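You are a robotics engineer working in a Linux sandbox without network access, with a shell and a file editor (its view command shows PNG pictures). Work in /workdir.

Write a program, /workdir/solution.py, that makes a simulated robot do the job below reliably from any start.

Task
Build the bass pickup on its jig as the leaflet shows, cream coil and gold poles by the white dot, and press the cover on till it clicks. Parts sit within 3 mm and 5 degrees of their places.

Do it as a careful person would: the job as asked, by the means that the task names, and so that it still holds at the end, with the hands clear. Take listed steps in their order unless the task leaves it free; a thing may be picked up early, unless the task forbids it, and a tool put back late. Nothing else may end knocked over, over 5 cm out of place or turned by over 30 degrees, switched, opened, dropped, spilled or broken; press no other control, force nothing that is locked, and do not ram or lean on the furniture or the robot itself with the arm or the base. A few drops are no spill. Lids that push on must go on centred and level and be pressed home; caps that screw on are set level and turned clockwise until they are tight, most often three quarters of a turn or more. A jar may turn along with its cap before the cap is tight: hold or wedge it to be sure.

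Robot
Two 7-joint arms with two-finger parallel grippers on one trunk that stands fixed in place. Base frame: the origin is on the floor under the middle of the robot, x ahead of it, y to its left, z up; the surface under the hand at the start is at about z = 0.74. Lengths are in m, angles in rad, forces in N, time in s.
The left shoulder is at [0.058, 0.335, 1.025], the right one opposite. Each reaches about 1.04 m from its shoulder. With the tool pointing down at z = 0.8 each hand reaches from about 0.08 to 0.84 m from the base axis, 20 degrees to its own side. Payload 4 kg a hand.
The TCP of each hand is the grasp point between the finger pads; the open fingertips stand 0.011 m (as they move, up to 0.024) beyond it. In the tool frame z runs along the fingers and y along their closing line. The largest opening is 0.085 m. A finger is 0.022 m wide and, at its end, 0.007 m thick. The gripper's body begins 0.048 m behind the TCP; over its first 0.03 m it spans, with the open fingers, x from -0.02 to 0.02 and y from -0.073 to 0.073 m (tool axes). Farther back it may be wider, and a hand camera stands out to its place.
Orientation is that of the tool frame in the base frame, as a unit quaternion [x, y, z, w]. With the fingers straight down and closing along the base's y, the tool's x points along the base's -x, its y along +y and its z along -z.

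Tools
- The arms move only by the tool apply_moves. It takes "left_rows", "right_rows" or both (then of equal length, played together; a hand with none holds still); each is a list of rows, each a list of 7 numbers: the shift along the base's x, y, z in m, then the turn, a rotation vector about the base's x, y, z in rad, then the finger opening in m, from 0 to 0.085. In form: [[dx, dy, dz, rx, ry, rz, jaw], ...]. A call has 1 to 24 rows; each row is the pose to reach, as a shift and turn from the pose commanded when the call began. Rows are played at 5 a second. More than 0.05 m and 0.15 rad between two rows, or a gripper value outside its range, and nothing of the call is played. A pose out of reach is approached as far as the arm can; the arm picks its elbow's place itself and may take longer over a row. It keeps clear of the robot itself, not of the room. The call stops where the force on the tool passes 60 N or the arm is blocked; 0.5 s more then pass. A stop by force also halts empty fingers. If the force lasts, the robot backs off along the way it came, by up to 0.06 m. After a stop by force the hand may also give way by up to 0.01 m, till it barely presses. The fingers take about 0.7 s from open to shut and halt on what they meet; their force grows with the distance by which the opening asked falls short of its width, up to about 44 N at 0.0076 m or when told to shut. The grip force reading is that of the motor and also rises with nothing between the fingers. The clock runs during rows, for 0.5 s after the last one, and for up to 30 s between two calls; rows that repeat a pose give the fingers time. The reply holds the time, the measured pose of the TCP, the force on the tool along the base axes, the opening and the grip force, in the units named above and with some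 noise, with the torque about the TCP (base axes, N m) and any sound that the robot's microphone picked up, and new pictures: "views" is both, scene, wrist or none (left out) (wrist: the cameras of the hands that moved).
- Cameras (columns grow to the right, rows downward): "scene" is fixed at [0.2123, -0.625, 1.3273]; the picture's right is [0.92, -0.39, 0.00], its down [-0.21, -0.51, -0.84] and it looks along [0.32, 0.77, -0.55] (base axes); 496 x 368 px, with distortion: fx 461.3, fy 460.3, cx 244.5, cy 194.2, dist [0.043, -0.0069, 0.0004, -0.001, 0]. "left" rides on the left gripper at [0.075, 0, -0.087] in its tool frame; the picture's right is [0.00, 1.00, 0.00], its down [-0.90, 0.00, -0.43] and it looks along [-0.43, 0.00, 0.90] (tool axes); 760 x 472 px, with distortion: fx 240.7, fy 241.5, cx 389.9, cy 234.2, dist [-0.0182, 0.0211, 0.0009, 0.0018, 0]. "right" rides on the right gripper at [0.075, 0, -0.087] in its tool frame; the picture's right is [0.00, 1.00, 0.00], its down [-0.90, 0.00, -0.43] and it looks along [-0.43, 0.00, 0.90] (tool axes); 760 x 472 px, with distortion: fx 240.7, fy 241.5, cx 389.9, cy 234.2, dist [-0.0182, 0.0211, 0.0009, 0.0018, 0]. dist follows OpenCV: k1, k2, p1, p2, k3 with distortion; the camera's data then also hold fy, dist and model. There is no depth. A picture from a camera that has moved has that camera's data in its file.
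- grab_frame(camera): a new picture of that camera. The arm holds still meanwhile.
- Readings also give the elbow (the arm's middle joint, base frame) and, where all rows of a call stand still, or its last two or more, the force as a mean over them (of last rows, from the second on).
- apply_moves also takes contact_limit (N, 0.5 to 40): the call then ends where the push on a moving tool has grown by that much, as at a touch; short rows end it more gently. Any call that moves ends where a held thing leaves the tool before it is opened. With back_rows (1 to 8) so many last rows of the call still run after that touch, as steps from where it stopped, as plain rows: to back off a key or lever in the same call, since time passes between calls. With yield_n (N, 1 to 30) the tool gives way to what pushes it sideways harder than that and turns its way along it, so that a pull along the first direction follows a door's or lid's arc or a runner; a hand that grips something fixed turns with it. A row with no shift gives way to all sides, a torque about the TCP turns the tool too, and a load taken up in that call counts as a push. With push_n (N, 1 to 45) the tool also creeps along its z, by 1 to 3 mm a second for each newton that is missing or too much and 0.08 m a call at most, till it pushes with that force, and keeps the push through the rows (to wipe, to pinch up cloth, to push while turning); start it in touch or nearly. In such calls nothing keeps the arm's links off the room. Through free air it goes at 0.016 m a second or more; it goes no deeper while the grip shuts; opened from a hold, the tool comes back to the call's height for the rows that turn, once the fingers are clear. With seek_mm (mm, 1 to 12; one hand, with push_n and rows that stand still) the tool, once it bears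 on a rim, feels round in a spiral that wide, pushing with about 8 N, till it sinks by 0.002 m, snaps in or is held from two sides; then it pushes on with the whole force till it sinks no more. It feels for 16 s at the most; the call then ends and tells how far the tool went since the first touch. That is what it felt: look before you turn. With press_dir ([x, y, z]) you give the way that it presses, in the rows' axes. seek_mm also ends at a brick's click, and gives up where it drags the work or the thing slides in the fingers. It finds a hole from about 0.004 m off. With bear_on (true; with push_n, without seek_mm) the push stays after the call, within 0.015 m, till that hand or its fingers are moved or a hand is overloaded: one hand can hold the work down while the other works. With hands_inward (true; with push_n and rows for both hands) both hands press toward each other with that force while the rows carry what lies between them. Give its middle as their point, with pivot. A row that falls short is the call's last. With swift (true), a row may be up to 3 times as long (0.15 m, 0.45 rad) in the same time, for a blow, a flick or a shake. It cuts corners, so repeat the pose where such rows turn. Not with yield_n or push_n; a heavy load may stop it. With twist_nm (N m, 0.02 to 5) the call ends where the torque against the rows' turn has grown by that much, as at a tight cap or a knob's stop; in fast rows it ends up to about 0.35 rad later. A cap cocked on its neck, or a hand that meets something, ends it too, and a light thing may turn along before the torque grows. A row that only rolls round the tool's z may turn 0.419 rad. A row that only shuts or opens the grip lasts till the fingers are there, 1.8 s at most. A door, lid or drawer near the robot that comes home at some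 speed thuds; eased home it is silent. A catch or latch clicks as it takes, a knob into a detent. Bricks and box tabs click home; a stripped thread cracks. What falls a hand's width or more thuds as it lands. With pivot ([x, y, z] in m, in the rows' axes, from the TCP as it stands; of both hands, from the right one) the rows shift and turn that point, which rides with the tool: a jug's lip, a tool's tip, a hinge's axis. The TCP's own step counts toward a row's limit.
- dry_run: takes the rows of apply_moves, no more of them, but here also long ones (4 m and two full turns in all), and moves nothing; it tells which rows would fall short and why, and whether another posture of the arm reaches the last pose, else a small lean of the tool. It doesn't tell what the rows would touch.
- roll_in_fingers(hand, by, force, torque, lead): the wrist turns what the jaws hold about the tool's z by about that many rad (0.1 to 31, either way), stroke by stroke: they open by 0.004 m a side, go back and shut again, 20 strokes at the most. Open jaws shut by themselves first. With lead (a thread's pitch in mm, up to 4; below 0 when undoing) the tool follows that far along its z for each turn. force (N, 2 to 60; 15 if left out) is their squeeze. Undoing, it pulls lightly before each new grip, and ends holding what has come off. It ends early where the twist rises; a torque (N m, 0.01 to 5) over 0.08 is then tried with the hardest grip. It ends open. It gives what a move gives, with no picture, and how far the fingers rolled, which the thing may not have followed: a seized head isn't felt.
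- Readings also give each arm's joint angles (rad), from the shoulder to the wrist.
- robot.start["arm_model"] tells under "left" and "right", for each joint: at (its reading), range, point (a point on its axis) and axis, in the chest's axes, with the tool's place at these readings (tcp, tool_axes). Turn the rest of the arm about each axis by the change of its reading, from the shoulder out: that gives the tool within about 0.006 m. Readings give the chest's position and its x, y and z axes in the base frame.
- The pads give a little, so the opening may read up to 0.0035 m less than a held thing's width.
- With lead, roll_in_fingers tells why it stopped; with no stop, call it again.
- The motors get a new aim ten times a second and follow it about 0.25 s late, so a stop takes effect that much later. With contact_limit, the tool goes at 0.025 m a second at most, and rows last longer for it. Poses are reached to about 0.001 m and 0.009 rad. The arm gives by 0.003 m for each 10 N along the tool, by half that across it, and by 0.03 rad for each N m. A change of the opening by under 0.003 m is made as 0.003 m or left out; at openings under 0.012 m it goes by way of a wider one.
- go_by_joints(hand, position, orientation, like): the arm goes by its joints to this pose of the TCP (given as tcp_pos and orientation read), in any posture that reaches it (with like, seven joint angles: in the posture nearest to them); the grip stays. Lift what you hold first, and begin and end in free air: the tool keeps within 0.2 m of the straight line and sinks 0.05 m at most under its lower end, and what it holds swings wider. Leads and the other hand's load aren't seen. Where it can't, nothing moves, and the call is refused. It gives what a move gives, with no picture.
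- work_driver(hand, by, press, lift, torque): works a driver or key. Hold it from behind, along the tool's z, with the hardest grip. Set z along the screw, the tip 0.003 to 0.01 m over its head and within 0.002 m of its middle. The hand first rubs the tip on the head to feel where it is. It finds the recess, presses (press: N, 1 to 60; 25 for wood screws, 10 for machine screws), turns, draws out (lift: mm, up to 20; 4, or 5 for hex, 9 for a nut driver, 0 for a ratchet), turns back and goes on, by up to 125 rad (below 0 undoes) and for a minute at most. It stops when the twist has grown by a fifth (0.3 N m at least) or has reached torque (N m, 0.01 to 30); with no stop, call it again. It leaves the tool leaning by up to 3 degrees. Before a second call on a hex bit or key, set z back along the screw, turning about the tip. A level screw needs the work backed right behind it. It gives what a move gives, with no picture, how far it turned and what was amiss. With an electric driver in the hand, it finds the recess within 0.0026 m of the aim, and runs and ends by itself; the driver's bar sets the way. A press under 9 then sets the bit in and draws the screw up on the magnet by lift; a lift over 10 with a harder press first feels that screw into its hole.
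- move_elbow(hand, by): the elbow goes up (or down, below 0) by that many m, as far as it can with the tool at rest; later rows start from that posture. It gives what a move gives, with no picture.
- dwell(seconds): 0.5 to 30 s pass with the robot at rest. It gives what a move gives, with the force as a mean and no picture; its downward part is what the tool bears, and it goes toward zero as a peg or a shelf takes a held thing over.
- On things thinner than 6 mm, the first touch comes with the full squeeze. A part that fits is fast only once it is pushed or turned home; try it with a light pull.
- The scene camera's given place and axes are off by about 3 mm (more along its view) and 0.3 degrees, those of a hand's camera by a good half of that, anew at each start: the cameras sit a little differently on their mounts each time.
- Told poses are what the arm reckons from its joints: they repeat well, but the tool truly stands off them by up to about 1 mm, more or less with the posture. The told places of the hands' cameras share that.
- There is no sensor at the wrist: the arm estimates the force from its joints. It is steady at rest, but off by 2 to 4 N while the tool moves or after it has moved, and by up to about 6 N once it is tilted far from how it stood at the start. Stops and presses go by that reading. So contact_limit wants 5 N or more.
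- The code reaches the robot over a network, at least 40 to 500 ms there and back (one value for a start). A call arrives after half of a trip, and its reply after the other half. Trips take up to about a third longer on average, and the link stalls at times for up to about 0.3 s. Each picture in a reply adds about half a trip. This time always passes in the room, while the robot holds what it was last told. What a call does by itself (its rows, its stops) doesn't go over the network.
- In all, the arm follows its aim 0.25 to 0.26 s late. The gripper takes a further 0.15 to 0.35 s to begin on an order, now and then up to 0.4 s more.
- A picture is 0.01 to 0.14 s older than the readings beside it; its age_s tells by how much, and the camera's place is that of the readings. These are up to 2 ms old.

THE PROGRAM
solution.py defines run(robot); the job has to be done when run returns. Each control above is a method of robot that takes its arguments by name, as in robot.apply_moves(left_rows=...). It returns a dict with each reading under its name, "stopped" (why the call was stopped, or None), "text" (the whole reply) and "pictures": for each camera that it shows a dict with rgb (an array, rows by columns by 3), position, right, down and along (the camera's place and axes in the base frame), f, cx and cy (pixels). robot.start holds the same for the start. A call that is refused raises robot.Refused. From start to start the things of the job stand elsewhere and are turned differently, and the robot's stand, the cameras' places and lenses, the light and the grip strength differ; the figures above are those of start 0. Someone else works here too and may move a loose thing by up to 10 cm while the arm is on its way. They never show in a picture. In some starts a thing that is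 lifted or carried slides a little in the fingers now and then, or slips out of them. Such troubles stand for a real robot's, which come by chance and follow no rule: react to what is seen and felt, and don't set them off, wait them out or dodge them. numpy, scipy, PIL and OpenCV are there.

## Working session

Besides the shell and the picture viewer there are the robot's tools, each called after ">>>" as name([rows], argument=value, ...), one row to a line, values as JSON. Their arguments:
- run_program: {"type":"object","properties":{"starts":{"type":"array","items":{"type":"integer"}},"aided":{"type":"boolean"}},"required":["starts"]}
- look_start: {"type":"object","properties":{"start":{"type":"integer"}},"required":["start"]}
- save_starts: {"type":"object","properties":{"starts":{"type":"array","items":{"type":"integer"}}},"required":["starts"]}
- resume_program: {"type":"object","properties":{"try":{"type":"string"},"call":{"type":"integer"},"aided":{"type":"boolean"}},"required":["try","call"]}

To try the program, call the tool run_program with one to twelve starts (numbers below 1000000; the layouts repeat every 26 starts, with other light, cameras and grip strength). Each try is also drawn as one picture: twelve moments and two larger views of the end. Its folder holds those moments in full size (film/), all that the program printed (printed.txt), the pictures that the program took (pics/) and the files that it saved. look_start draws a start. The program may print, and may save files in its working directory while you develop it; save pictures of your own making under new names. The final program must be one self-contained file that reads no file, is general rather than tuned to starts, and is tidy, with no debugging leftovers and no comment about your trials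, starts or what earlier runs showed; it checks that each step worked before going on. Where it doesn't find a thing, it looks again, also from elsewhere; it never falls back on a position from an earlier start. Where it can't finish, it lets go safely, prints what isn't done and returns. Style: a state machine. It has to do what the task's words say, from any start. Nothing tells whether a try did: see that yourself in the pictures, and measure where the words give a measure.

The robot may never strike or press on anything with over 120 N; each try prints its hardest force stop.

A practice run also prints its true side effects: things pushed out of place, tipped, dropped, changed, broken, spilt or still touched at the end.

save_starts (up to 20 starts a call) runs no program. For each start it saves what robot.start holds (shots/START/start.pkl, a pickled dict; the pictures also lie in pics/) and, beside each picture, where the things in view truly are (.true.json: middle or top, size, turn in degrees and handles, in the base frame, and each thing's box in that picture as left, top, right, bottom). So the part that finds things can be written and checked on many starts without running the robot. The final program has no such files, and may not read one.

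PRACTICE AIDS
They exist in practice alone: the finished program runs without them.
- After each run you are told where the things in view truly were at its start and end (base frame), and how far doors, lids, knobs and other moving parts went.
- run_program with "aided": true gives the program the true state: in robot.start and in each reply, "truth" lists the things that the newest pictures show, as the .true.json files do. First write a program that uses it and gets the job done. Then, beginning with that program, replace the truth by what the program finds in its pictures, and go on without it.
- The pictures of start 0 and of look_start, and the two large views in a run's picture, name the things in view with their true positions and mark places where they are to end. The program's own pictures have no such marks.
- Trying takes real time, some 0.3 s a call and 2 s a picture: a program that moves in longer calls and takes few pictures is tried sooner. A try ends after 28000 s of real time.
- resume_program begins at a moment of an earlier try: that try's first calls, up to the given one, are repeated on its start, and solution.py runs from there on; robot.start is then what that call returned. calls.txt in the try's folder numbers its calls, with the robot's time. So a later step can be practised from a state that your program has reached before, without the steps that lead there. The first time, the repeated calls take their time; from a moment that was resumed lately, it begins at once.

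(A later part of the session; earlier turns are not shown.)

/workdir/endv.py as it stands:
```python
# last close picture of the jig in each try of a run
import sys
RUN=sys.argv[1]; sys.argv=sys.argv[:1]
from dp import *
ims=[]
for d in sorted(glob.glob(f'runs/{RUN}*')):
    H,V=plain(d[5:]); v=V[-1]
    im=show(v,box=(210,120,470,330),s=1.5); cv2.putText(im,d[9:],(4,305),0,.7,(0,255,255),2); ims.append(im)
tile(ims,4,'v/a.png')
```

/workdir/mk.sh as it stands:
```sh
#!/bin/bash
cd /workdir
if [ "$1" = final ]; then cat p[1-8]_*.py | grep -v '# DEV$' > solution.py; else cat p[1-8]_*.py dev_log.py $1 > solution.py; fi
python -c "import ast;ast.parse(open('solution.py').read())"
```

View /workdir/v/a.png

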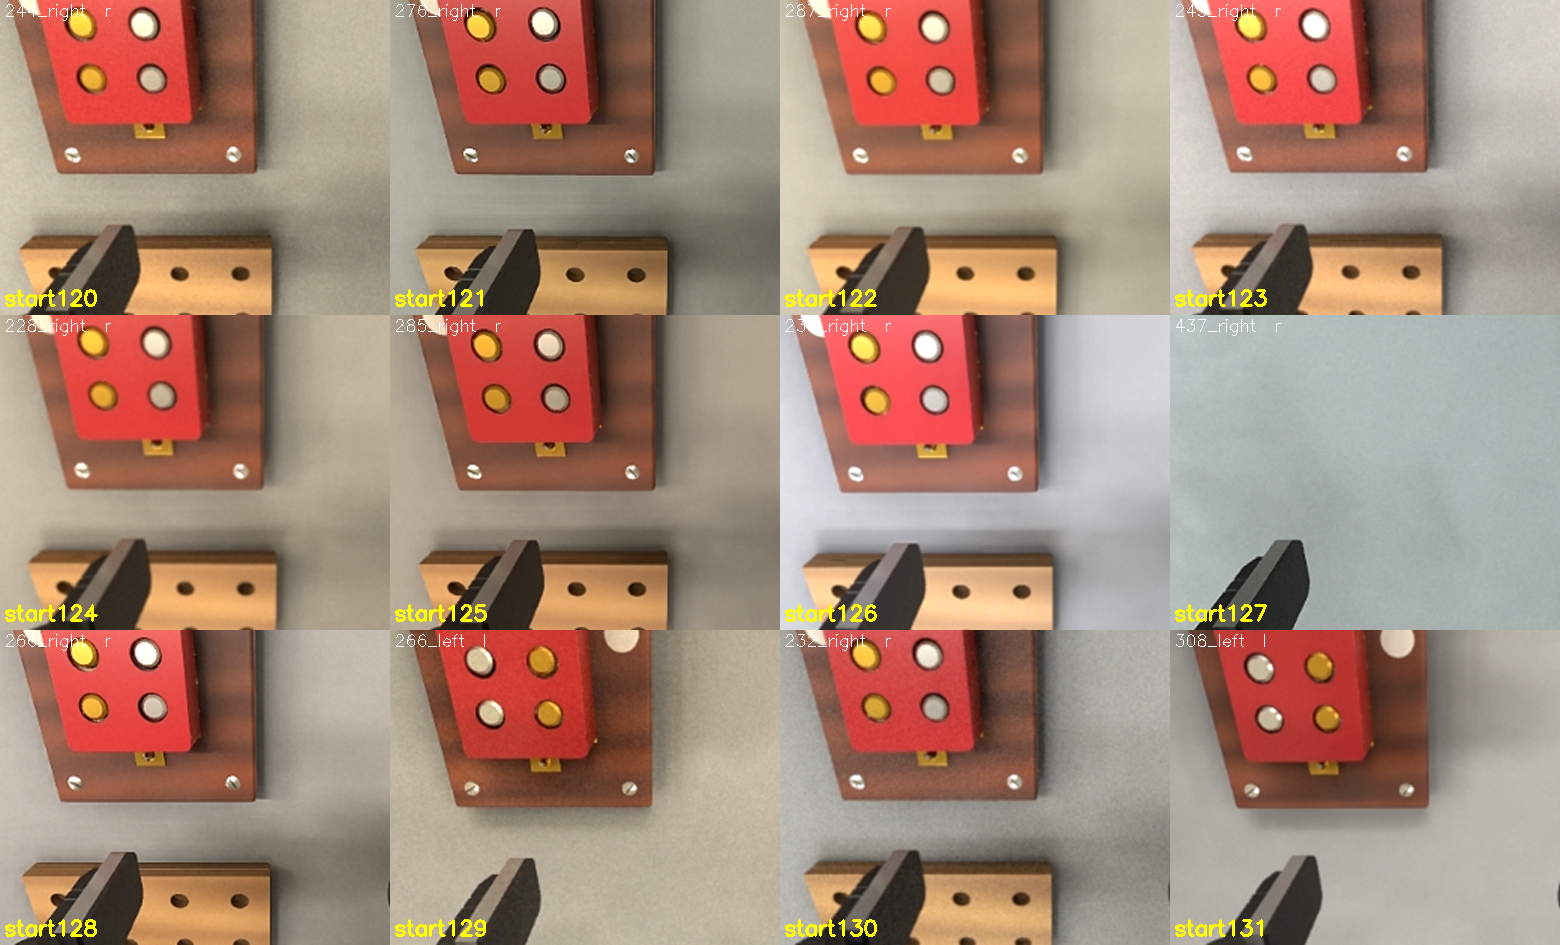

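```bash
cd /workdir && sed -i 's/box=(210,120,470,330),s=1.5/box=(190,0,500,260),s=1.25/' endv.py; sleep 120; cat v/t45.out | cut -c1-170; pgrep -f t45.py; ./mk.sh final && awk 'length>120' solution.py; grep -c "DEV\|_H\b" solution.py; md5sum solution.py; mkdir -p bak/046 && cp p[1-7]_*.py solution.py bak/046/
```

```text
1044 164 5 miss 0 ['[647, -44, 786]/90 e0.3']
1080 168 9 miss 0 ['[679, -213, 751]/0 e9000.0', '[519, -118, 751]/0 e9000.0', '[464, -59, 751]/0 e9000.0']
1080 195 11 miss 0 ['[596, -19, 765]/90 e3.0']
1080 211 11 miss 0 ['[595, -19, 765]/90 e2.1']
1080 227 11 miss 0 ['[594, -18, 766]/90 e0.8']
1080 243 11 miss 0 ['[595, -19, 766]/90 e1.7']
11399
0
6826e74ffc77eb8f02b987b78d4f049a  solution.py
```

>>> run_program(starts=[132,133,134,135,136,137,138,139,140,141,142,143])

```text
start 132: the program ran to its end; ended at 460 s after 211 calls; force stops 0; side effects: none; picture: runs/046_start132/film.png
truly, at the start (base frame, m): brass base plate middle [0.431, -0.003, 0.749], turned -111.0 degrees; ferrite bar middle [0.691, 0.12, 0.743], turned -171.0 degrees; cream coil middle [0.475, 0.254, 0.746], turned 106.0 degrees; black coil middle [0.58, 0.206, 0.746], turned 46.0 degrees; gold pole piece middle [0.342, -0.215, 0.751], turned -17.0 degrees; gold pole piece middle [0.744, 0.079, 0.751], turned 14.0 degrees; gold pole piece middle [0.75, 0.116, 0.751], turned 45.0 degrees; gold pole piece middle [0.506, 0.082, 0.751], turned 54.0 degrees; silver pole piece middle [0.455, 0.167, 0.751], turned 97.0 degrees; silver pole piece middle [0.596, 0.108, 0.751], turned -35.0 degrees; silver pole piece middle [0.562, 0.139, 0.751], turned -156.0 degrees; silver pole piece middle [0.727, -0.183, 0.751], turned -2.0 degrees; pickup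 cover middle [0.713, -0.044, 0.751], turned -137.0 degrees; pole holder middle [0.573, -0.18, 0.747], turned 0.0 degrees; switch tip middle [0.521, -0.549, 0.806], turned -90.0 degrees; knurled nut middle [0.521, -0.549, 0.791], turned -90.0 degrees
truly, at the end (base frame, m): brass base plate middle [0.589, -0.015, 0.769], turned -90.0 degrees; cream coil middle [0.577, -0.015, 0.774], turned 90.0 degrees; black coil middle [0.6, -0.015, 0.774], turned 90.0 degrees; gold pole piece middle [0.577, -0.043, 0.773], turned -7.0 degrees; gold pole piece middle [0.577, -0.024, 0.773], turned 39.0 degrees; silver pole piece middle [0.6, -0.043, 0.773], turned 74.0 degrees; pickup cover middle [0.589, -0.015, 0.773], turned -90.0 degrees; switch tip middle [0.521, -0.549, 0.806], turned -90.0 degrees; knurled nut middle [0.521, -0.549, 0.791], turned -90.0 degrees; black knob middle [0.528, -0.599, 0.805], turned -90.0 degrees; knurled nut middle [0.528, -0.599, 0.791], turned -90.0 degrees; new panel middle [0.529, -0.605, 0.784], turned -82.0 degrees; black knob middle [0.537, -0.658, 0.805], turned -90.0 degrees; knurled nut middle [0.537, -0.658, 0.791], turned -90.0 degrees; guitar body middle [0.623, -0.518, 0.774], turned -90.0 degrees; pole holder middle [0.573, -0.18, 0.747], turned 0.0 degrees
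cover: not where it was
The pickup is built and its cover has clicked home.

start 133: the program ran to its end; ended at 492 s after 230 calls; force stops 0; side effects: none; picture: runs/046_start133/film.png
truly, at the start (base frame, m): brass base plate middle [0.532, 0.205, 0.749], turned 38.0 degrees; ferrite bar middle [0.642, 0.272, 0.743], turned -64.0 degrees; cream coil middle [0.704, 0.241, 0.746], turned -75.0 degrees; black coil middle [0.737, 0.134, 0.746], turned 146.0 degrees; gold pole piece middle [0.701, -0.051, 0.751], turned 127.0 degrees; gold pole piece middle [0.734, 0.06, 0.751], turned -92.0 degrees; gold pole piece middle [0.375, -0.05, 0.751], turned 8.0 degrees; gold pole piece middle [0.548, 0.092, 0.751], turned -12.0 degrees; silver pole piece middle [0.462, 0.041, 0.751], turned -179.0 degrees; silver pole piece middle [0.537, -0.194, 0.751], turned -15.0 degrees; silver pole piece middle [0.581, 0.101, 0.751], turned -24.0 degrees; silver pole piece middle [0.709, -0.229, 0.751], turned -50.0 degrees; pickup cover middle [0.754, -0.038, 0.751], turned -89.0 degrees; pole holder middle [0.623, -0.13, 0.747], turned 0.0 degrees; switch tip middle [0.571, -0.5, 0.806], turned -90.0 degrees; knurled nut middle [0.571, -0.5, 0.791], turned -90.0 degrees
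truly, at the end (base frame, m): brass base plate middle [0.639, 0.035, 0.769], turned 90.0 degrees; cream coil middle [0.627, 0.035, 0.774], turned -90.0 degrees; black coil middle [0.65, 0.035, 0.774], turned 90.0 degrees; gold pole piece middle [0.627, 0.045, 0.773], turned 86.0 degrees; gold pole piece middle [0.627, 0.063, 0.773], turned -159.0 degrees; gold pole piece middle [0.627, 0.007, 0.773], turned 7.0 degrees; gold pole piece middle [0.627, 0.026, 0.773], turned 12.0 degrees; silver pole piece middle [0.65, 0.007, 0.773], turned -178.0 degrees; silver pole piece middle [0.65, 0.025, 0.773], turned 1.0 degrees; silver pole piece middle [0.65, 0.064, 0.773], turned -101.0 degrees; silver pole piece middle [0.65, 0.045, 0.773], turned -45.0 degrees; pickup cover middle [0.639, 0.035, 0.773], turned -90.0 degrees; switch tip middle [0.571, -0.5, 0.806], turned -90.0 degrees; knurled nut middle [0.571, -0.5, 0.791], turned -90.0 degrees; black knob middle [0.578, -0.549, 0.805], turned -90.0 degrees; knurled nut middle [0.578, -0.549, 0.791], turned -90.0 degrees
base plate: slipped out of the fingers
The pickup is built and its cover has clicked home.

start 134: the program ran to its end; ended at 608 s after 255 calls; force stops 0; side effects: none; picture: runs/046_start134/film.png
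truly, at the start (base frame, m): brass base plate middle [0.496, -0.06, 0.749], turned 121.0 degrees; ferrite bar middle [0.481, 0.087, 0.743], turned -112.0 degrees; cream coil middle [0.74, 0.147, 0.746], turned -119.0 degrees; black coil middle [0.804, 0.218, 0.746], turned 96.0 degrees; gold pole piece middle [0.409, -0.125, 0.751], turned -169.0 degrees; gold pole piece middle [0.745, -0.105, 0.751], turned 65.0 degrees; gold pole piece middle [0.72, -0.029, 0.751], turned 139.0 degrees; gold pole piece middle [0.724, 0.012, 0.751], turned 176.0 degrees; silver pole piece middle [0.774, -0.021, 0.751], turned 171.0 degrees; silver pole piece middle [0.627, -0.102, 0.751], turned -23.0 degrees; silver pole piece middle [0.574, 0.101, 0.751], turned 28.0 degrees; silver pole piece middle [0.467, -0.156, 0.751], turned 27.0 degrees; pickup cover middle [0.763, -0.186, 0.751], turned 44.0 degrees; pole holder middle [0.623, -0.18, 0.747], turned 0.0 degrees; switch tip middle [0.571, -0.549, 0.806], turned -90.0 degrees; knurled nut middle [0.571, -0.549, 0.791], turned -90.0 degrees
truly, at the end (base frame, m): brass base plate middle [0.638, -0.015, 0.769], turned 90.0 degrees; cream coil middle [0.627, -0.015, 0.774], turned -90.0 degrees; black coil middle [0.649, -0.015, 0.774], turned 90.0 degrees; silver pole piece middle [0.65, 0.014, 0.773], turned -8.0 degrees; pickup cover middle [0.638, -0.015, 0.773], turned 90.0 degrees; switch tip middle [0.571, -0.549, 0.806], turned -90.0 degrees; black knob middle [0.578, -0.599, 0.805], turned -90.0 degrees; new panel middle [0.579, -0.605, 0.784], turned -82.0 degrees; black knob middle [0.587, -0.658, 0.805], turned -90.0 degrees; knurled nut middle [0.587, -0.658, 0.791], turned -90.0 degrees; guitar body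 middle [0.673, -0.518, 0.774], turned -90.0 degrees; pole holder middle [0.623, -0.18, 0.747], turned 0.0 degrees
cover: not where it was
The pickup is built and its cover has clicked home.

start 135: the program ran to its end; ended at 697 s after 289 calls; force stops 0; side effects: none; picture: runs/046_start135/film.png
truly, at the start (base frame, m): brass base plate middle [0.511, 0.125, 0.749], turned 102.0 degrees; ferrite bar middle [0.756, 0.089, 0.743], turned 58.0 degrees; cream coil middle [0.621, 0.154, 0.746], turned -65.0 degrees; black coil middle [0.712, 0.238, 0.746], turned -22.0 degrees; gold pole piece middle [0.581, -0.139, 0.751], turned 117.0 degrees; gold pole piece middle [0.558, 0.015, 0.751], turned -21.0 degrees; gold pole piece middle [0.78, -0.011, 0.751], turned -19.0 degrees; gold pole piece middle [0.692, -0.169, 0.751], turned 123.0 degrees; silver pole piece middle [0.541, -0.022, 0.751], turned 146.0 degrees; silver pole piece middle [0.479, -0.11, 0.751], turned 74.0 degrees; silver pole piece middle [0.694, 0.059, 0.751], turned 11.0 degrees; silver pole piece middle [0.663, -0.169, 0.751], turned -32.0 degrees; pickup cover middle [0.749, -0.132, 0.751], turned -84.0 degrees; pole holder middle [0.623, -0.23, 0.747], turned 0.0 degrees; switch tip middle [0.571, -0.599, 0.806], turned -90.0 degrees; knurled nut middle [0.571, -0.599, 0.791], turned -90.0 degrees
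truly, at the end (base frame, m): brass base plate middle [0.638, -0.065, 0.769], turned 90.0 degrees; cream coil middle [0.627, -0.065, 0.774], turned -90.0 degrees; black coil middle [0.65, -0.065, 0.774], turned -90.0 degrees; gold pole piece middle [0.627, -0.056, 0.773], turned -156.0 degrees; gold pole piece middle [0.627, -0.037, 0.773], turned -158.0 degrees; gold pole piece middle [0.627, -0.075, 0.773], turned 22.0 degrees; gold pole piece middle [0.627, -0.094, 0.773], turned 70.0 degrees; silver pole piece middle [0.65, -0.074, 0.773], turned 140.0 degrees; silver pole piece middle [0.649, -0.094, 0.773], turned 74.0 degrees; silver pole piece middle [0.65, -0.036, 0.773], turned 22.0 degrees; silver pole piece middle [0.65, -0.056, 0.773], turned -13.0 degrees; pickup cover middle [0.638, -0.065, 0.773], turned -90.0 degrees; switch tip middle [0.571, -0.599, 0.806], turned -90.0 degrees; knurled nut middle [0.571, -0.599, 0.791], turned -90.0 degrees; black knob middle [0.578, -0.649, 0.805], turned -90.0 degrees; knurled nut middle [0.578, -0.649, 0.791], turned -90.0 degrees
base plate: slipped out of the fingers
base plate: is not on its seat
gold pole: slipped out of the fingers
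The pickup is built and its cover has clicked home.

start 136: the program ran to its end; ended at 406 s after 194 calls; force stops 0; side effects: none; picture: runs/046_start136/film.png
truly, at the start (base frame, m): brass base plate middle [0.472, 0.225, 0.749], turned 152.0 degrees; ferrite bar middle [0.398, 0.089, 0.743], turned 103.0 degrees; cream coil middle [0.6, 0.232, 0.746], turned -94.0 degrees; black coil middle [0.657, 0.2, 0.746], turned 95.0 degrees; gold pole piece middle [0.5, 0.053, 0.751], turned 154.0 degrees; gold pole piece middle [0.495, 0.101, 0.751], turned 43.0 degrees; gold pole piece middle [0.728, -0.165, 0.751], turned 156.0 degrees; gold pole piece middle [0.733, 0.053, 0.751], turned 99.0 degrees; silver pole piece middle [0.457, -0.109, 0.751], turned -59.0 degrees; silver pole piece middle [0.612, -0.244, 0.751], turned -160.0 degrees; silver pole piece middle [0.446, 0.014, 0.751], turned 105.0 degrees; silver pole piece middle [0.573, 0.147, 0.751], turned -69.0 degrees; pickup cover middle [0.713, -0.066, 0.751], turned 82.0 degrees; pole holder middle [0.573, -0.13, 0.747], turned 0.0 degrees; switch tip middle [0.521, -0.499, 0.806], turned -90.0 degrees; knurled nut middle [0.521, -0.499, 0.791], turned -90.0 degrees
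truly, at the end (base frame, m): brass base plate middle [0.588, 0.035, 0.769], turned 90.0 degrees; cream coil middle [0.577, 0.035, 0.774], turned -90.0 degrees; black coil middle [0.6, 0.035, 0.774], turned 90.0 degrees; gold pole piece middle [0.577, 0.026, 0.773], turned 161.0 degrees; gold pole piece middle [0.577, 0.007, 0.773], turned 48.0 degrees; gold pole piece middle [0.577, 0.044, 0.773], turned 158.0 degrees; gold pole piece middle [0.577, 0.064, 0.773], turned 52.0 degrees; silver pole piece middle [0.6, 0.007, 0.773], turned -58.0 degrees; silver pole piece middle [0.6, 0.026, 0.773], turned 121.0 degrees; silver pole piece middle [0.6, 0.045, 0.773], turned -74.0 degrees; pickup cover middle [0.588, 0.035, 0.773], turned 90.0 degrees; switch tip middle [0.521, -0.499, 0.806], turned -90.0 degrees; knurled nut middle [0.521, -0.499, 0.791], turned -90.0 degrees; new panel middle [0.529, -0.555, 0.784], turned -82.0 degrees; black knob middle [0.537, -0.608, 0.805], turned -90.0 degrees; knurled nut middle [0.537, -0.608, 0.791], turned -90.0 degrees
The pickup is built and its cover has clicked home.

start 137: the program ran to its end; ended at 419 s after 190 calls; force stops 0; side effects: none; picture: runs/046_start137/film.png
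truly, at the start (base frame, m): brass base plate middle [0.578, 0.08, 0.749], turned 88.0 degrees; ferrite bar middle [0.697, -0.085, 0.743], turned 3.0 degrees; cream coil middle [0.653, 0.052, 0.746], turned -83.0 degrees; black coil middle [0.714, 0.137, 0.746], turned -97.0 degrees; gold pole piece middle [0.561, -0.388, 0.751], turned 2.0 degrees; gold pole piece middle [0.708, -0.338, 0.751], turned 7.0 degrees; gold pole piece middle [0.445, -0.25, 0.751], turned -37.0 degrees; gold pole piece middle [0.754, -0.314, 0.751], turned 20.0 degrees; silver pole piece middle [0.48, -0.193, 0.751], turned -129.0 degrees; silver pole piece middle [0.714, -0.141, 0.751], turned -61.0 degrees; silver pole piece middle [0.413, -0.22, 0.751], turned 105.0 degrees; silver pole piece middle [0.725, -0.044, 0.751], turned -137.0 degrees; pickup cover middle [0.712, -0.227, 0.751], turned 92.0 degrees; pole holder middle [0.573, -0.28, 0.747], turned 0.0 degrees; switch tip middle [0.521, -0.649, 0.806], turned -90.0 degrees; knurled nut middle [0.521, -0.649, 0.791], turned -90.0 degrees
truly, at the end (base frame, m): brass base plate middle [0.588, -0.114, 0.769], turned 90.0 degrees; ferrite bar middle [0.589, -0.115, 0.765], turned 90.0 degrees; cream coil middle [0.577, -0.114, 0.774], turned -90.0 degrees; black coil middle [0.6, -0.115, 0.774], turned -90.0 degrees; silver pole piece middle [0.6, -0.106, 0.773], turned -44.0 degrees; silver pole piece middle [0.6, -0.087, 0.773], turned -72.0 degrees; pickup cover middle [0.588, -0.114, 0.773], turned 90.0 degrees; switch tip middle [0.521, -0.649, 0.806], turned -90.0 degrees; knurled nut middle [0.521, -0.649, 0.791], turned -90.0 degrees; black knob middle [0.528, -0.699, 0.805], turned -90.0 degrees; knurled nut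 middle [0.528, -0.699, 0.791], turned -90.0 degrees; pole holder middle [0.573, -0.28, 0.747], turned 0.0 degrees; new panel middle [0.529, -0.705, 0.784], turned -82.0 degrees; guitar body middle [0.623, -0.618, 0.774], turned -90.0 degrees
The pickup is built and its cover has clicked home.

start 138: the program ran to its end; ended at 525 s after 219 calls; force stops 0; side effects: none; picture: runs/046_start138/film.png
truly, at the start (base frame, m): brass base plate middle [0.455, 0.304, 0.749], turned -74.0 degrees; ferrite bar middle [0.543, 0.237, 0.743], turned -100.0 degrees; cream coil middle [0.616, 0.326, 0.746], turned -92.0 degrees; black coil middle [0.701, 0.159, 0.746], turned 57.0 degrees; gold pole piece middle [0.476, 0.115, 0.751], turned 20.0 degrees; gold pole piece middle [0.32, -0.039, 0.751], turned -44.0 degrees; gold pole piece middle [0.438, -0.212, 0.751], turned 101.0 degrees; gold pole piece middle [0.553, -0.174, 0.751], turned -106.0 degrees; silver pole piece middle [0.517, 0.221, 0.745], turned 85.0 degrees; silver pole piece middle [0.429, 0.095, 0.751], turned 55.0 degrees; silver pole piece middle [0.381, 0.136, 0.751], turned -14.0 degrees; silver pole piece middle [0.731, -0.049, 0.751], turned 113.0 degrees; pickup cover middle [0.704, -0.117, 0.751], turned 89.0 degrees; pole holder middle [0.573, -0.08, 0.747], turned 0.0 degrees; switch tip middle [0.521, -0.449, 0.806], turned -90.0 degrees
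truly, at the end (base frame, m): brass base plate middle [0.588, 0.086, 0.769], turned -90.0 degrees; cream coil middle [0.577, 0.086, 0.774], turned -90.0 degrees; black coil middle [0.6, 0.085, 0.774], turned 90.0 degrees; gold pole piece middle [0.577, 0.076, 0.773], turned 9.0 degrees; gold pole piece middle [0.577, 0.057, 0.773], turned -17.0 degrees; gold pole piece middle [0.577, 0.095, 0.773], turned 142.0 degrees; gold pole piece middle [0.577, 0.114, 0.773], turned -93.0 degrees; silver pole piece middle [0.6, 0.095, 0.773], turned -91.0 degrees; silver pole piece middle [0.6, 0.076, 0.773], turned 45.0 degrees; silver pole piece middle [0.6, 0.057, 0.773], turned -16.0 degrees; pickup cover middle [0.588, 0.086, 0.773], turned 90.0 degrees; switch tip middle [0.521, -0.449, 0.806], turned -90.0 degrees; knurled nut middle [0.521, -0.449, 0.791], turned -90.0 degrees; black knob middle [0.528, -0.499, 0.805], turned -90.0 degrees; knurled nut middle [0.528, -0.499, 0.791], turned -90.0 degrees; new panel middle [0.529, -0.505, 0.784], turned -82.0 degrees
silver pole: out of reach that way
silver pole: not where it was
The pickup is built and its cover has clicked home.

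start 139: the program ran to its end; ended at 465 s after 209 calls; force stops 0; side effects: none; picture: runs/046_start139/film.png
truly, at the start (base frame, m): brass base plate middle [0.636, 0.218, 0.749], turned -76.0 degrees; ferrite bar middle [0.433, 0.192, 0.743], turned -72.0 degrees; cream coil middle [0.772, 0.203, 0.746], turned 157.0 degrees; black coil middle [0.753, 0.057, 0.746], turned 147.0 degrees; gold pole piece middle [0.637, -0.245, 0.751], turned 7.0 degrees; gold pole piece middle [0.538, 0.072, 0.751], turned -15.0 degrees; gold pole piece middle [0.517, -0.211, 0.751], turned 140.0 degrees; gold pole piece middle [0.529, -0.254, 0.751], turned 151.0 degrees; silver pole piece middle [0.537, -0.057, 0.751], turned -110.0 degrees; silver pole piece middle [0.556, 0.028, 0.751], turned 81.0 degrees; silver pole piece middle [0.535, -0.107, 0.751], turned 3.0 degrees; silver pole piece middle [0.552, 0.126, 0.751], turned 159.0 degrees; pickup cover middle [0.764, -0.211, 0.751], turned -174.0 degrees; pole holder middle [0.623, -0.18, 0.747], turned 0.0 degrees; switch tip middle [0.571, -0.549, 0.806], turned -90.0 degrees; knurled nut middle [0.571, -0.549, 0.791], turned -90.0 degrees
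truly, at the end (base frame, m): brass base plate middle [0.638, -0.015, 0.769], turned -90.0 degrees; cream coil middle [0.627, -0.014, 0.774], turned 90.0 degrees; black coil middle [0.65, -0.015, 0.774], turned 90.0 degrees; gold pole piece middle [0.627, 0.014, 0.773], turned 5.0 degrees; gold pole piece middle [0.627, -0.005, 0.773], turned -16.0 degrees; gold pole piece middle [0.627, -0.043, 0.773], turned 162.0 degrees; gold pole piece middle [0.627, -0.024, 0.773], turned 163.0 degrees; silver pole piece middle [0.65, -0.024, 0.773], turned -102.0 degrees; silver pole piece middle [0.65, 0.014, 0.773], turned 8.0 degrees; silver pole piece middle [0.65, -0.043, 0.773], turned 9.0 degrees; silver pole piece middle [0.65, -0.005, 0.773], turned 134.0 degrees; pickup cover middle [0.638, -0.015, 0.773], turned -90.0 degrees; switch tip middle [0.571, -0.549, 0.806], turned -90.0 degrees; black knob middle [0.578, -0.599, 0.805], turned -90.0 degrees; new panel middle [0.579, -0.605, 0.784], turned -82.0 degrees; black knob middle [0.587, -0.658, 0.805], turned -90.0 degrees
The pickup is built and its cover has clicked home.

start 140: the program ran to its end; ended at 480 s after 202 calls; force stops 0; side effects: none; picture: runs/046_start140/film.png
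truly, at the start (base frame, m): brass base plate middle [0.439, 0.037, 0.749], turned -148.0 degrees; ferrite bar middle [0.729, 0.075, 0.743], turned 97.0 degrees; cream coil middle [0.589, 0.042, 0.746], turned 137.0 degrees; black coil middle [0.678, 0.026, 0.746], turned 89.0 degrees; gold pole piece middle [0.476, -0.137, 0.751], turned -43.0 degrees; gold pole piece middle [0.695, -0.23, 0.751], turned 25.0 degrees; gold pole piece middle [0.475, -0.07, 0.751], turned -171.0 degrees; gold pole piece middle [0.755, -0.029, 0.751], turned 159.0 degrees; silver pole piece middle [0.755, -0.147, 0.751], turned -47.0 degrees; silver pole piece middle [0.605, 0.112, 0.751], turned -157.0 degrees; silver pole piece middle [0.446, -0.13, 0.751], turned 124.0 degrees; silver pole piece middle [0.723, -0.153, 0.751], turned -86.0 degrees; pickup cover middle [0.718, -0.332, 0.751], turned -71.0 degrees; pole holder middle [0.573, -0.28, 0.747], turned 0.0 degrees; switch tip middle [0.521, -0.649, 0.806], turned -90.0 degrees; knurled nut middle [0.521, -0.649, 0.791], turned -90.0 degrees
truly, at the end (base frame, m): brass base plate middle [0.588, -0.115, 0.769], turned -90.0 degrees; cream coil middle [0.577, -0.115, 0.774], turned 90.0 degrees; black coil middle [0.599, -0.115, 0.774], turned 90.0 degrees; gold pole piece middle [0.577, -0.124, 0.773], turned -82.0 degrees; gold pole piece middle [0.577, -0.105, 0.773], turned 51.0 degrees; gold pole piece middle [0.577, -0.143, 0.773], turned -157.0 degrees; gold pole piece middle [0.577, -0.087, 0.773], turned -126.0 degrees; silver pole piece middle [0.599, -0.086, 0.773], turned -40.0 degrees; silver pole piece middle [0.599, -0.105, 0.773], turned -156.0 degrees; silver pole piece middle [0.599, -0.143, 0.773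], turned 134.0 degrees; silver pole piece middle [0.599, -0.124, 0.773], turned -48.0 degrees; pickup cover middle [0.588, -0.115, 0.773], turned -90.0 degrees; switch tip middle [0.521, -0.649, 0.806], turned -90.0 degrees; knurled nut middle [0.521, -0.649, 0.791], turned -90.0 degrees; black knob middle [0.528, -0.699, 0.805], turned -90.0 degrees; knurled nut middle [0.528, -0.699, 0.791], turned -90.0 degrees
The pickup is built and its cover has clicked home.

start 141: the program ran to its end; ended at 540 s after 249 calls; force stops 0; side effects: none; picture: runs/046_start141/film.png
truly, at the start (base frame, m): brass base plate middle [0.562, 0.125, 0.749], turned 36.0 degrees; ferrite bar middle [0.446, 0.036, 0.743], turned -49.0 degrees; cream coil middle [0.693, 0.087, 0.746], turned -133.0 degrees; black coil middle [0.769, 0.1, 0.746], turned -95.0 degrees; gold pole piece middle [0.57, 0.025, 0.751], turned -171.0 degrees; gold pole piece middle [0.512, 0.01, 0.751], turned -141.0 degrees; gold pole piece middle [0.701, -0.028, 0.751], turned -151.0 degrees; gold pole piece middle [0.729, -0.318, 0.751], turned -159.0 degrees; silver pole piece middle [0.504, -0.04, 0.751], turned 21.0 degrees; silver pole piece middle [0.756, 0.016, 0.751], turned -87.0 degrees; silver pole piece middle [0.481, -0.191, 0.751], turned -64.0 degrees; silver pole piece middle [0.731, -0.062, 0.751], turned 12.0 degrees; pickup cover middle [0.755, -0.217, 0.751], turned -111.0 degrees; pole holder middle [0.623, -0.23, 0.747], turned 0.0 degrees
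truly, at the end (base frame, m): brass base plate middle [0.638, -0.065, 0.769], turned 90.0 degrees; cream coil middle [0.626, -0.065, 0.774], turned -90.0 degrees; black coil middle [0.649, -0.065, 0.774], turned -90.0 degrees; gold pole piece middle [0.627, -0.075, 0.773], turned 131.0 degrees; gold pole piece middle [0.627, -0.094, 0.773], turned -135.0 degrees; gold pole piece middle [0.626, -0.056, 0.773], turned -142.0 degrees; silver pole piece middle [0.649, -0.075, 0.773], turned 9.0 degrees; silver pole piece middle [0.649, -0.037, 0.773], turned -137.0 degrees; silver pole piece middle [0.649, -0.094, 0.773], turned -37.0 degrees; silver pole piece middle [0.649, -0.056, 0.773], turned 78.0 degrees; pickup cover middle [0.638, -0.065, 0.773], turned -90.0 degrees; black knob middle [0.578, -0.649, 0.805], turned -90.0 degrees; knurled nut middle [0.578, -0.649, 0.791], turned -90.0 degrees; new panel middle [0.579, -0.655, 0.784], turned -82.0 degrees; black knob middle [0.587, -0.708, 0.805], turned -90.0 degrees; knurled nut middle [0.587, -0.708, 0.791], turned -90.0 degrees
base plate: slipped out of the fingers
base plate: is not on its seat
black coil: not where it was
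The pickup is built and its cover has clicked home.

start 142: the program ran to its end; ended at 568 s after 232 calls; force stops 0; side effects: none; picture: runs/046_start142/film.png
truly, at the start (base frame, m): brass base plate middle [0.647, 0.296, 0.749], turned 159.0 degrees; ferrite bar middle [0.443, 0.203, 0.743], turned -82.0 degrees; cream coil middle [0.696, 0.185, 0.746], turned -33.0 degrees; black coil middle [0.572, 0.187, 0.746], turned -39.0 degrees; gold pole piece middle [0.457, 0.145, 0.751], turned 61.0 degrees; gold pole piece middle [0.764, 0.138, 0.751], turned 16.0 degrees; gold pole piece middle [0.416, -0.039, 0.751], turned -45.0 degrees; gold pole piece middle [0.674, -0.099, 0.751], turned -18.0 degrees; silver pole piece middle [0.708, -0.183, 0.751], turned -103.0 degrees; silver pole piece middle [0.367, 0.135, 0.751], turned -43.0 degrees; silver pole piece middle [0.417, 0.01, 0.751], turned 43.0 degrees; silver pole piece middle [0.421, -0.086, 0.751], turned -164.0 degrees; pickup cover middle [0.733, -0.038, 0.751], turned -91.0 degrees; pole holder middle [0.573, -0.13, 0.747], turned 0.0 degrees; switch tip middle [0.521, -0.499, 0.806], turned -90.0 degrees; knurled nut middle [0.521, -0.499, 0.791], turned -90.0 degrees
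truly, at the end (base frame, m): brass base plate middle [0.589, 0.035, 0.769], turned 90.0 degrees; cream coil middle [0.577, 0.035, 0.774], turned -90.0 degrees; black coil middle [0.6, 0.035, 0.774], turned -90.0 degrees; gold pole piece middle [0.577, 0.007, 0.773], turned 64.0 degrees; gold pole piece middle [0.577, 0.064, 0.773], turned -76.0 degrees; gold pole piece middle [0.577, 0.025, 0.773], turned -62.0 degrees; gold pole piece middle [0.577, 0.045, 0.773], turned -14.0 degrees; silver pole piece middle [0.6, 0.064, 0.773], turned -81.0 degrees; silver pole piece middle [0.6, 0.007, 0.773], turned -48.0 degrees; silver pole piece middle [0.6, 0.045, 0.773], turned 52.0 degrees; silver pole piece middle [0.6, 0.026, 0.773], turned -165.0 degrees; pickup cover middle [0.589, 0.035, 0.773], turned -90.0 degrees; switch tip middle [0.521, -0.499, 0.806], turned -90.0 degrees; knurled nut middle [0.521, -0.499, 0.791], turned -90.0 degrees; black knob middle [0.528, -0.549, 0.805], turned -90.0 degrees; new panel middle [0.529, -0.555, 0.784], turned -82.0 degrees
black coil: the fingers did not get it
The pickup is built and its cover has clicked home.

start 143: the program ran to its end; ended at 452 s after 220 calls; force stops 0; side effects: none; picture: runs/046_start143/film.png
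truly, at the start (base frame, m): brass base plate middle [0.454, 0.295, 0.749], turned 37.0 degrees; ferrite bar middle [0.373, 0.047, 0.743], turned 76.0 degrees; cream coil middle [0.686, 0.203, 0.746], turned -111.0 degrees; black coil middle [0.599, 0.316, 0.746], turned 5.0 degrees; gold pole piece middle [0.414, -0.059, 0.751], turned 140.0 degrees; gold pole piece middle [0.523, 0.193, 0.751], turned -13.0 degrees; gold pole piece middle [0.664, 0.057, 0.751], turned -140.0 degrees; gold pole piece middle [0.703, 0.056, 0.751], turned 173.0 degrees; silver pole piece middle [0.644, -0.216, 0.751], turned -46.0 degrees; silver pole piece middle [0.713, 0.126, 0.751], turned 145.0 degrees; silver pole piece middle [0.637, 0.228, 0.751], turned -59.0 degrees; silver pole piece middle [0.8, -0.157, 0.751], turned -69.0 degrees; pickup cover middle [0.687, -0.017, 0.751], turned -62.0 degrees; pole holder middle [0.573, -0.13, 0.747], turned 0.0 degrees; pickup leaflet middle [0.868, 0.12, 0.873], turned -92.0 degrees
truly, at the end (base frame, m): brass base plate middle [0.588, 0.035, 0.769], turned 90.0 degrees; cream coil middle [0.577, 0.035, 0.774], turned -90.0 degrees; black coil middle [0.6, 0.035, 0.774], turned -90.0 degrees; gold pole piece middle [0.577, 0.007, 0.773], turned 129.0 degrees; gold pole piece middle [0.578, 0.025, 0.773], turned -23.0 degrees; gold pole piece middle [0.577, 0.063, 0.773], turned 173.0 degrees; gold pole piece middle [0.577, 0.044, 0.773], turned 159.0 degrees; silver pole piece middle [0.6, 0.026, 0.773], turned -33.0 degrees; silver pole piece middle [0.601, 0.045, 0.773], turned 140.0 degrees; silver pole piece middle [0.6, 0.007, 0.773], turned -74.0 degrees; silver pole piece middle [0.6, 0.064, 0.773], turned 8.0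 degrees; pickup cover middle [0.588, 0.035, 0.773], turned -90.0 degrees; switch tip middle [0.521, -0.5, 0.806], turned -90.0 degrees; knurled nut middle [0.521, -0.5, 0.791], turned -90.0 degrees; new panel middle [0.529, -0.555, 0.784], turned -82.0 degrees; black knob middle [0.537, -0.608, 0.805], turned -90.0 degrees
The pickup is built and its cover has clicked home.
```

```bash
cd /workdir; python endv.py 046; tail -5 v/t45.out | cut -c1-170; md5sum solution.py
```

```text
1080 211 11 miss 0 ['[595, -19, 765]/90 e2.1']
1080 227 11 miss 0 ['[594, -18, 766]/90 e0.8']
1080 243 11 miss 0 ['[595, -19, 766]/90 e1.7']
1080 259 11 miss 0 ['[594, -18, 767]/90 e0.2']
1080 275 11 miss 0 ['[793, -424, 745]/90 e385.0']
6826e74ffc77eb8f02b987b78d4f049a  solution.py
```

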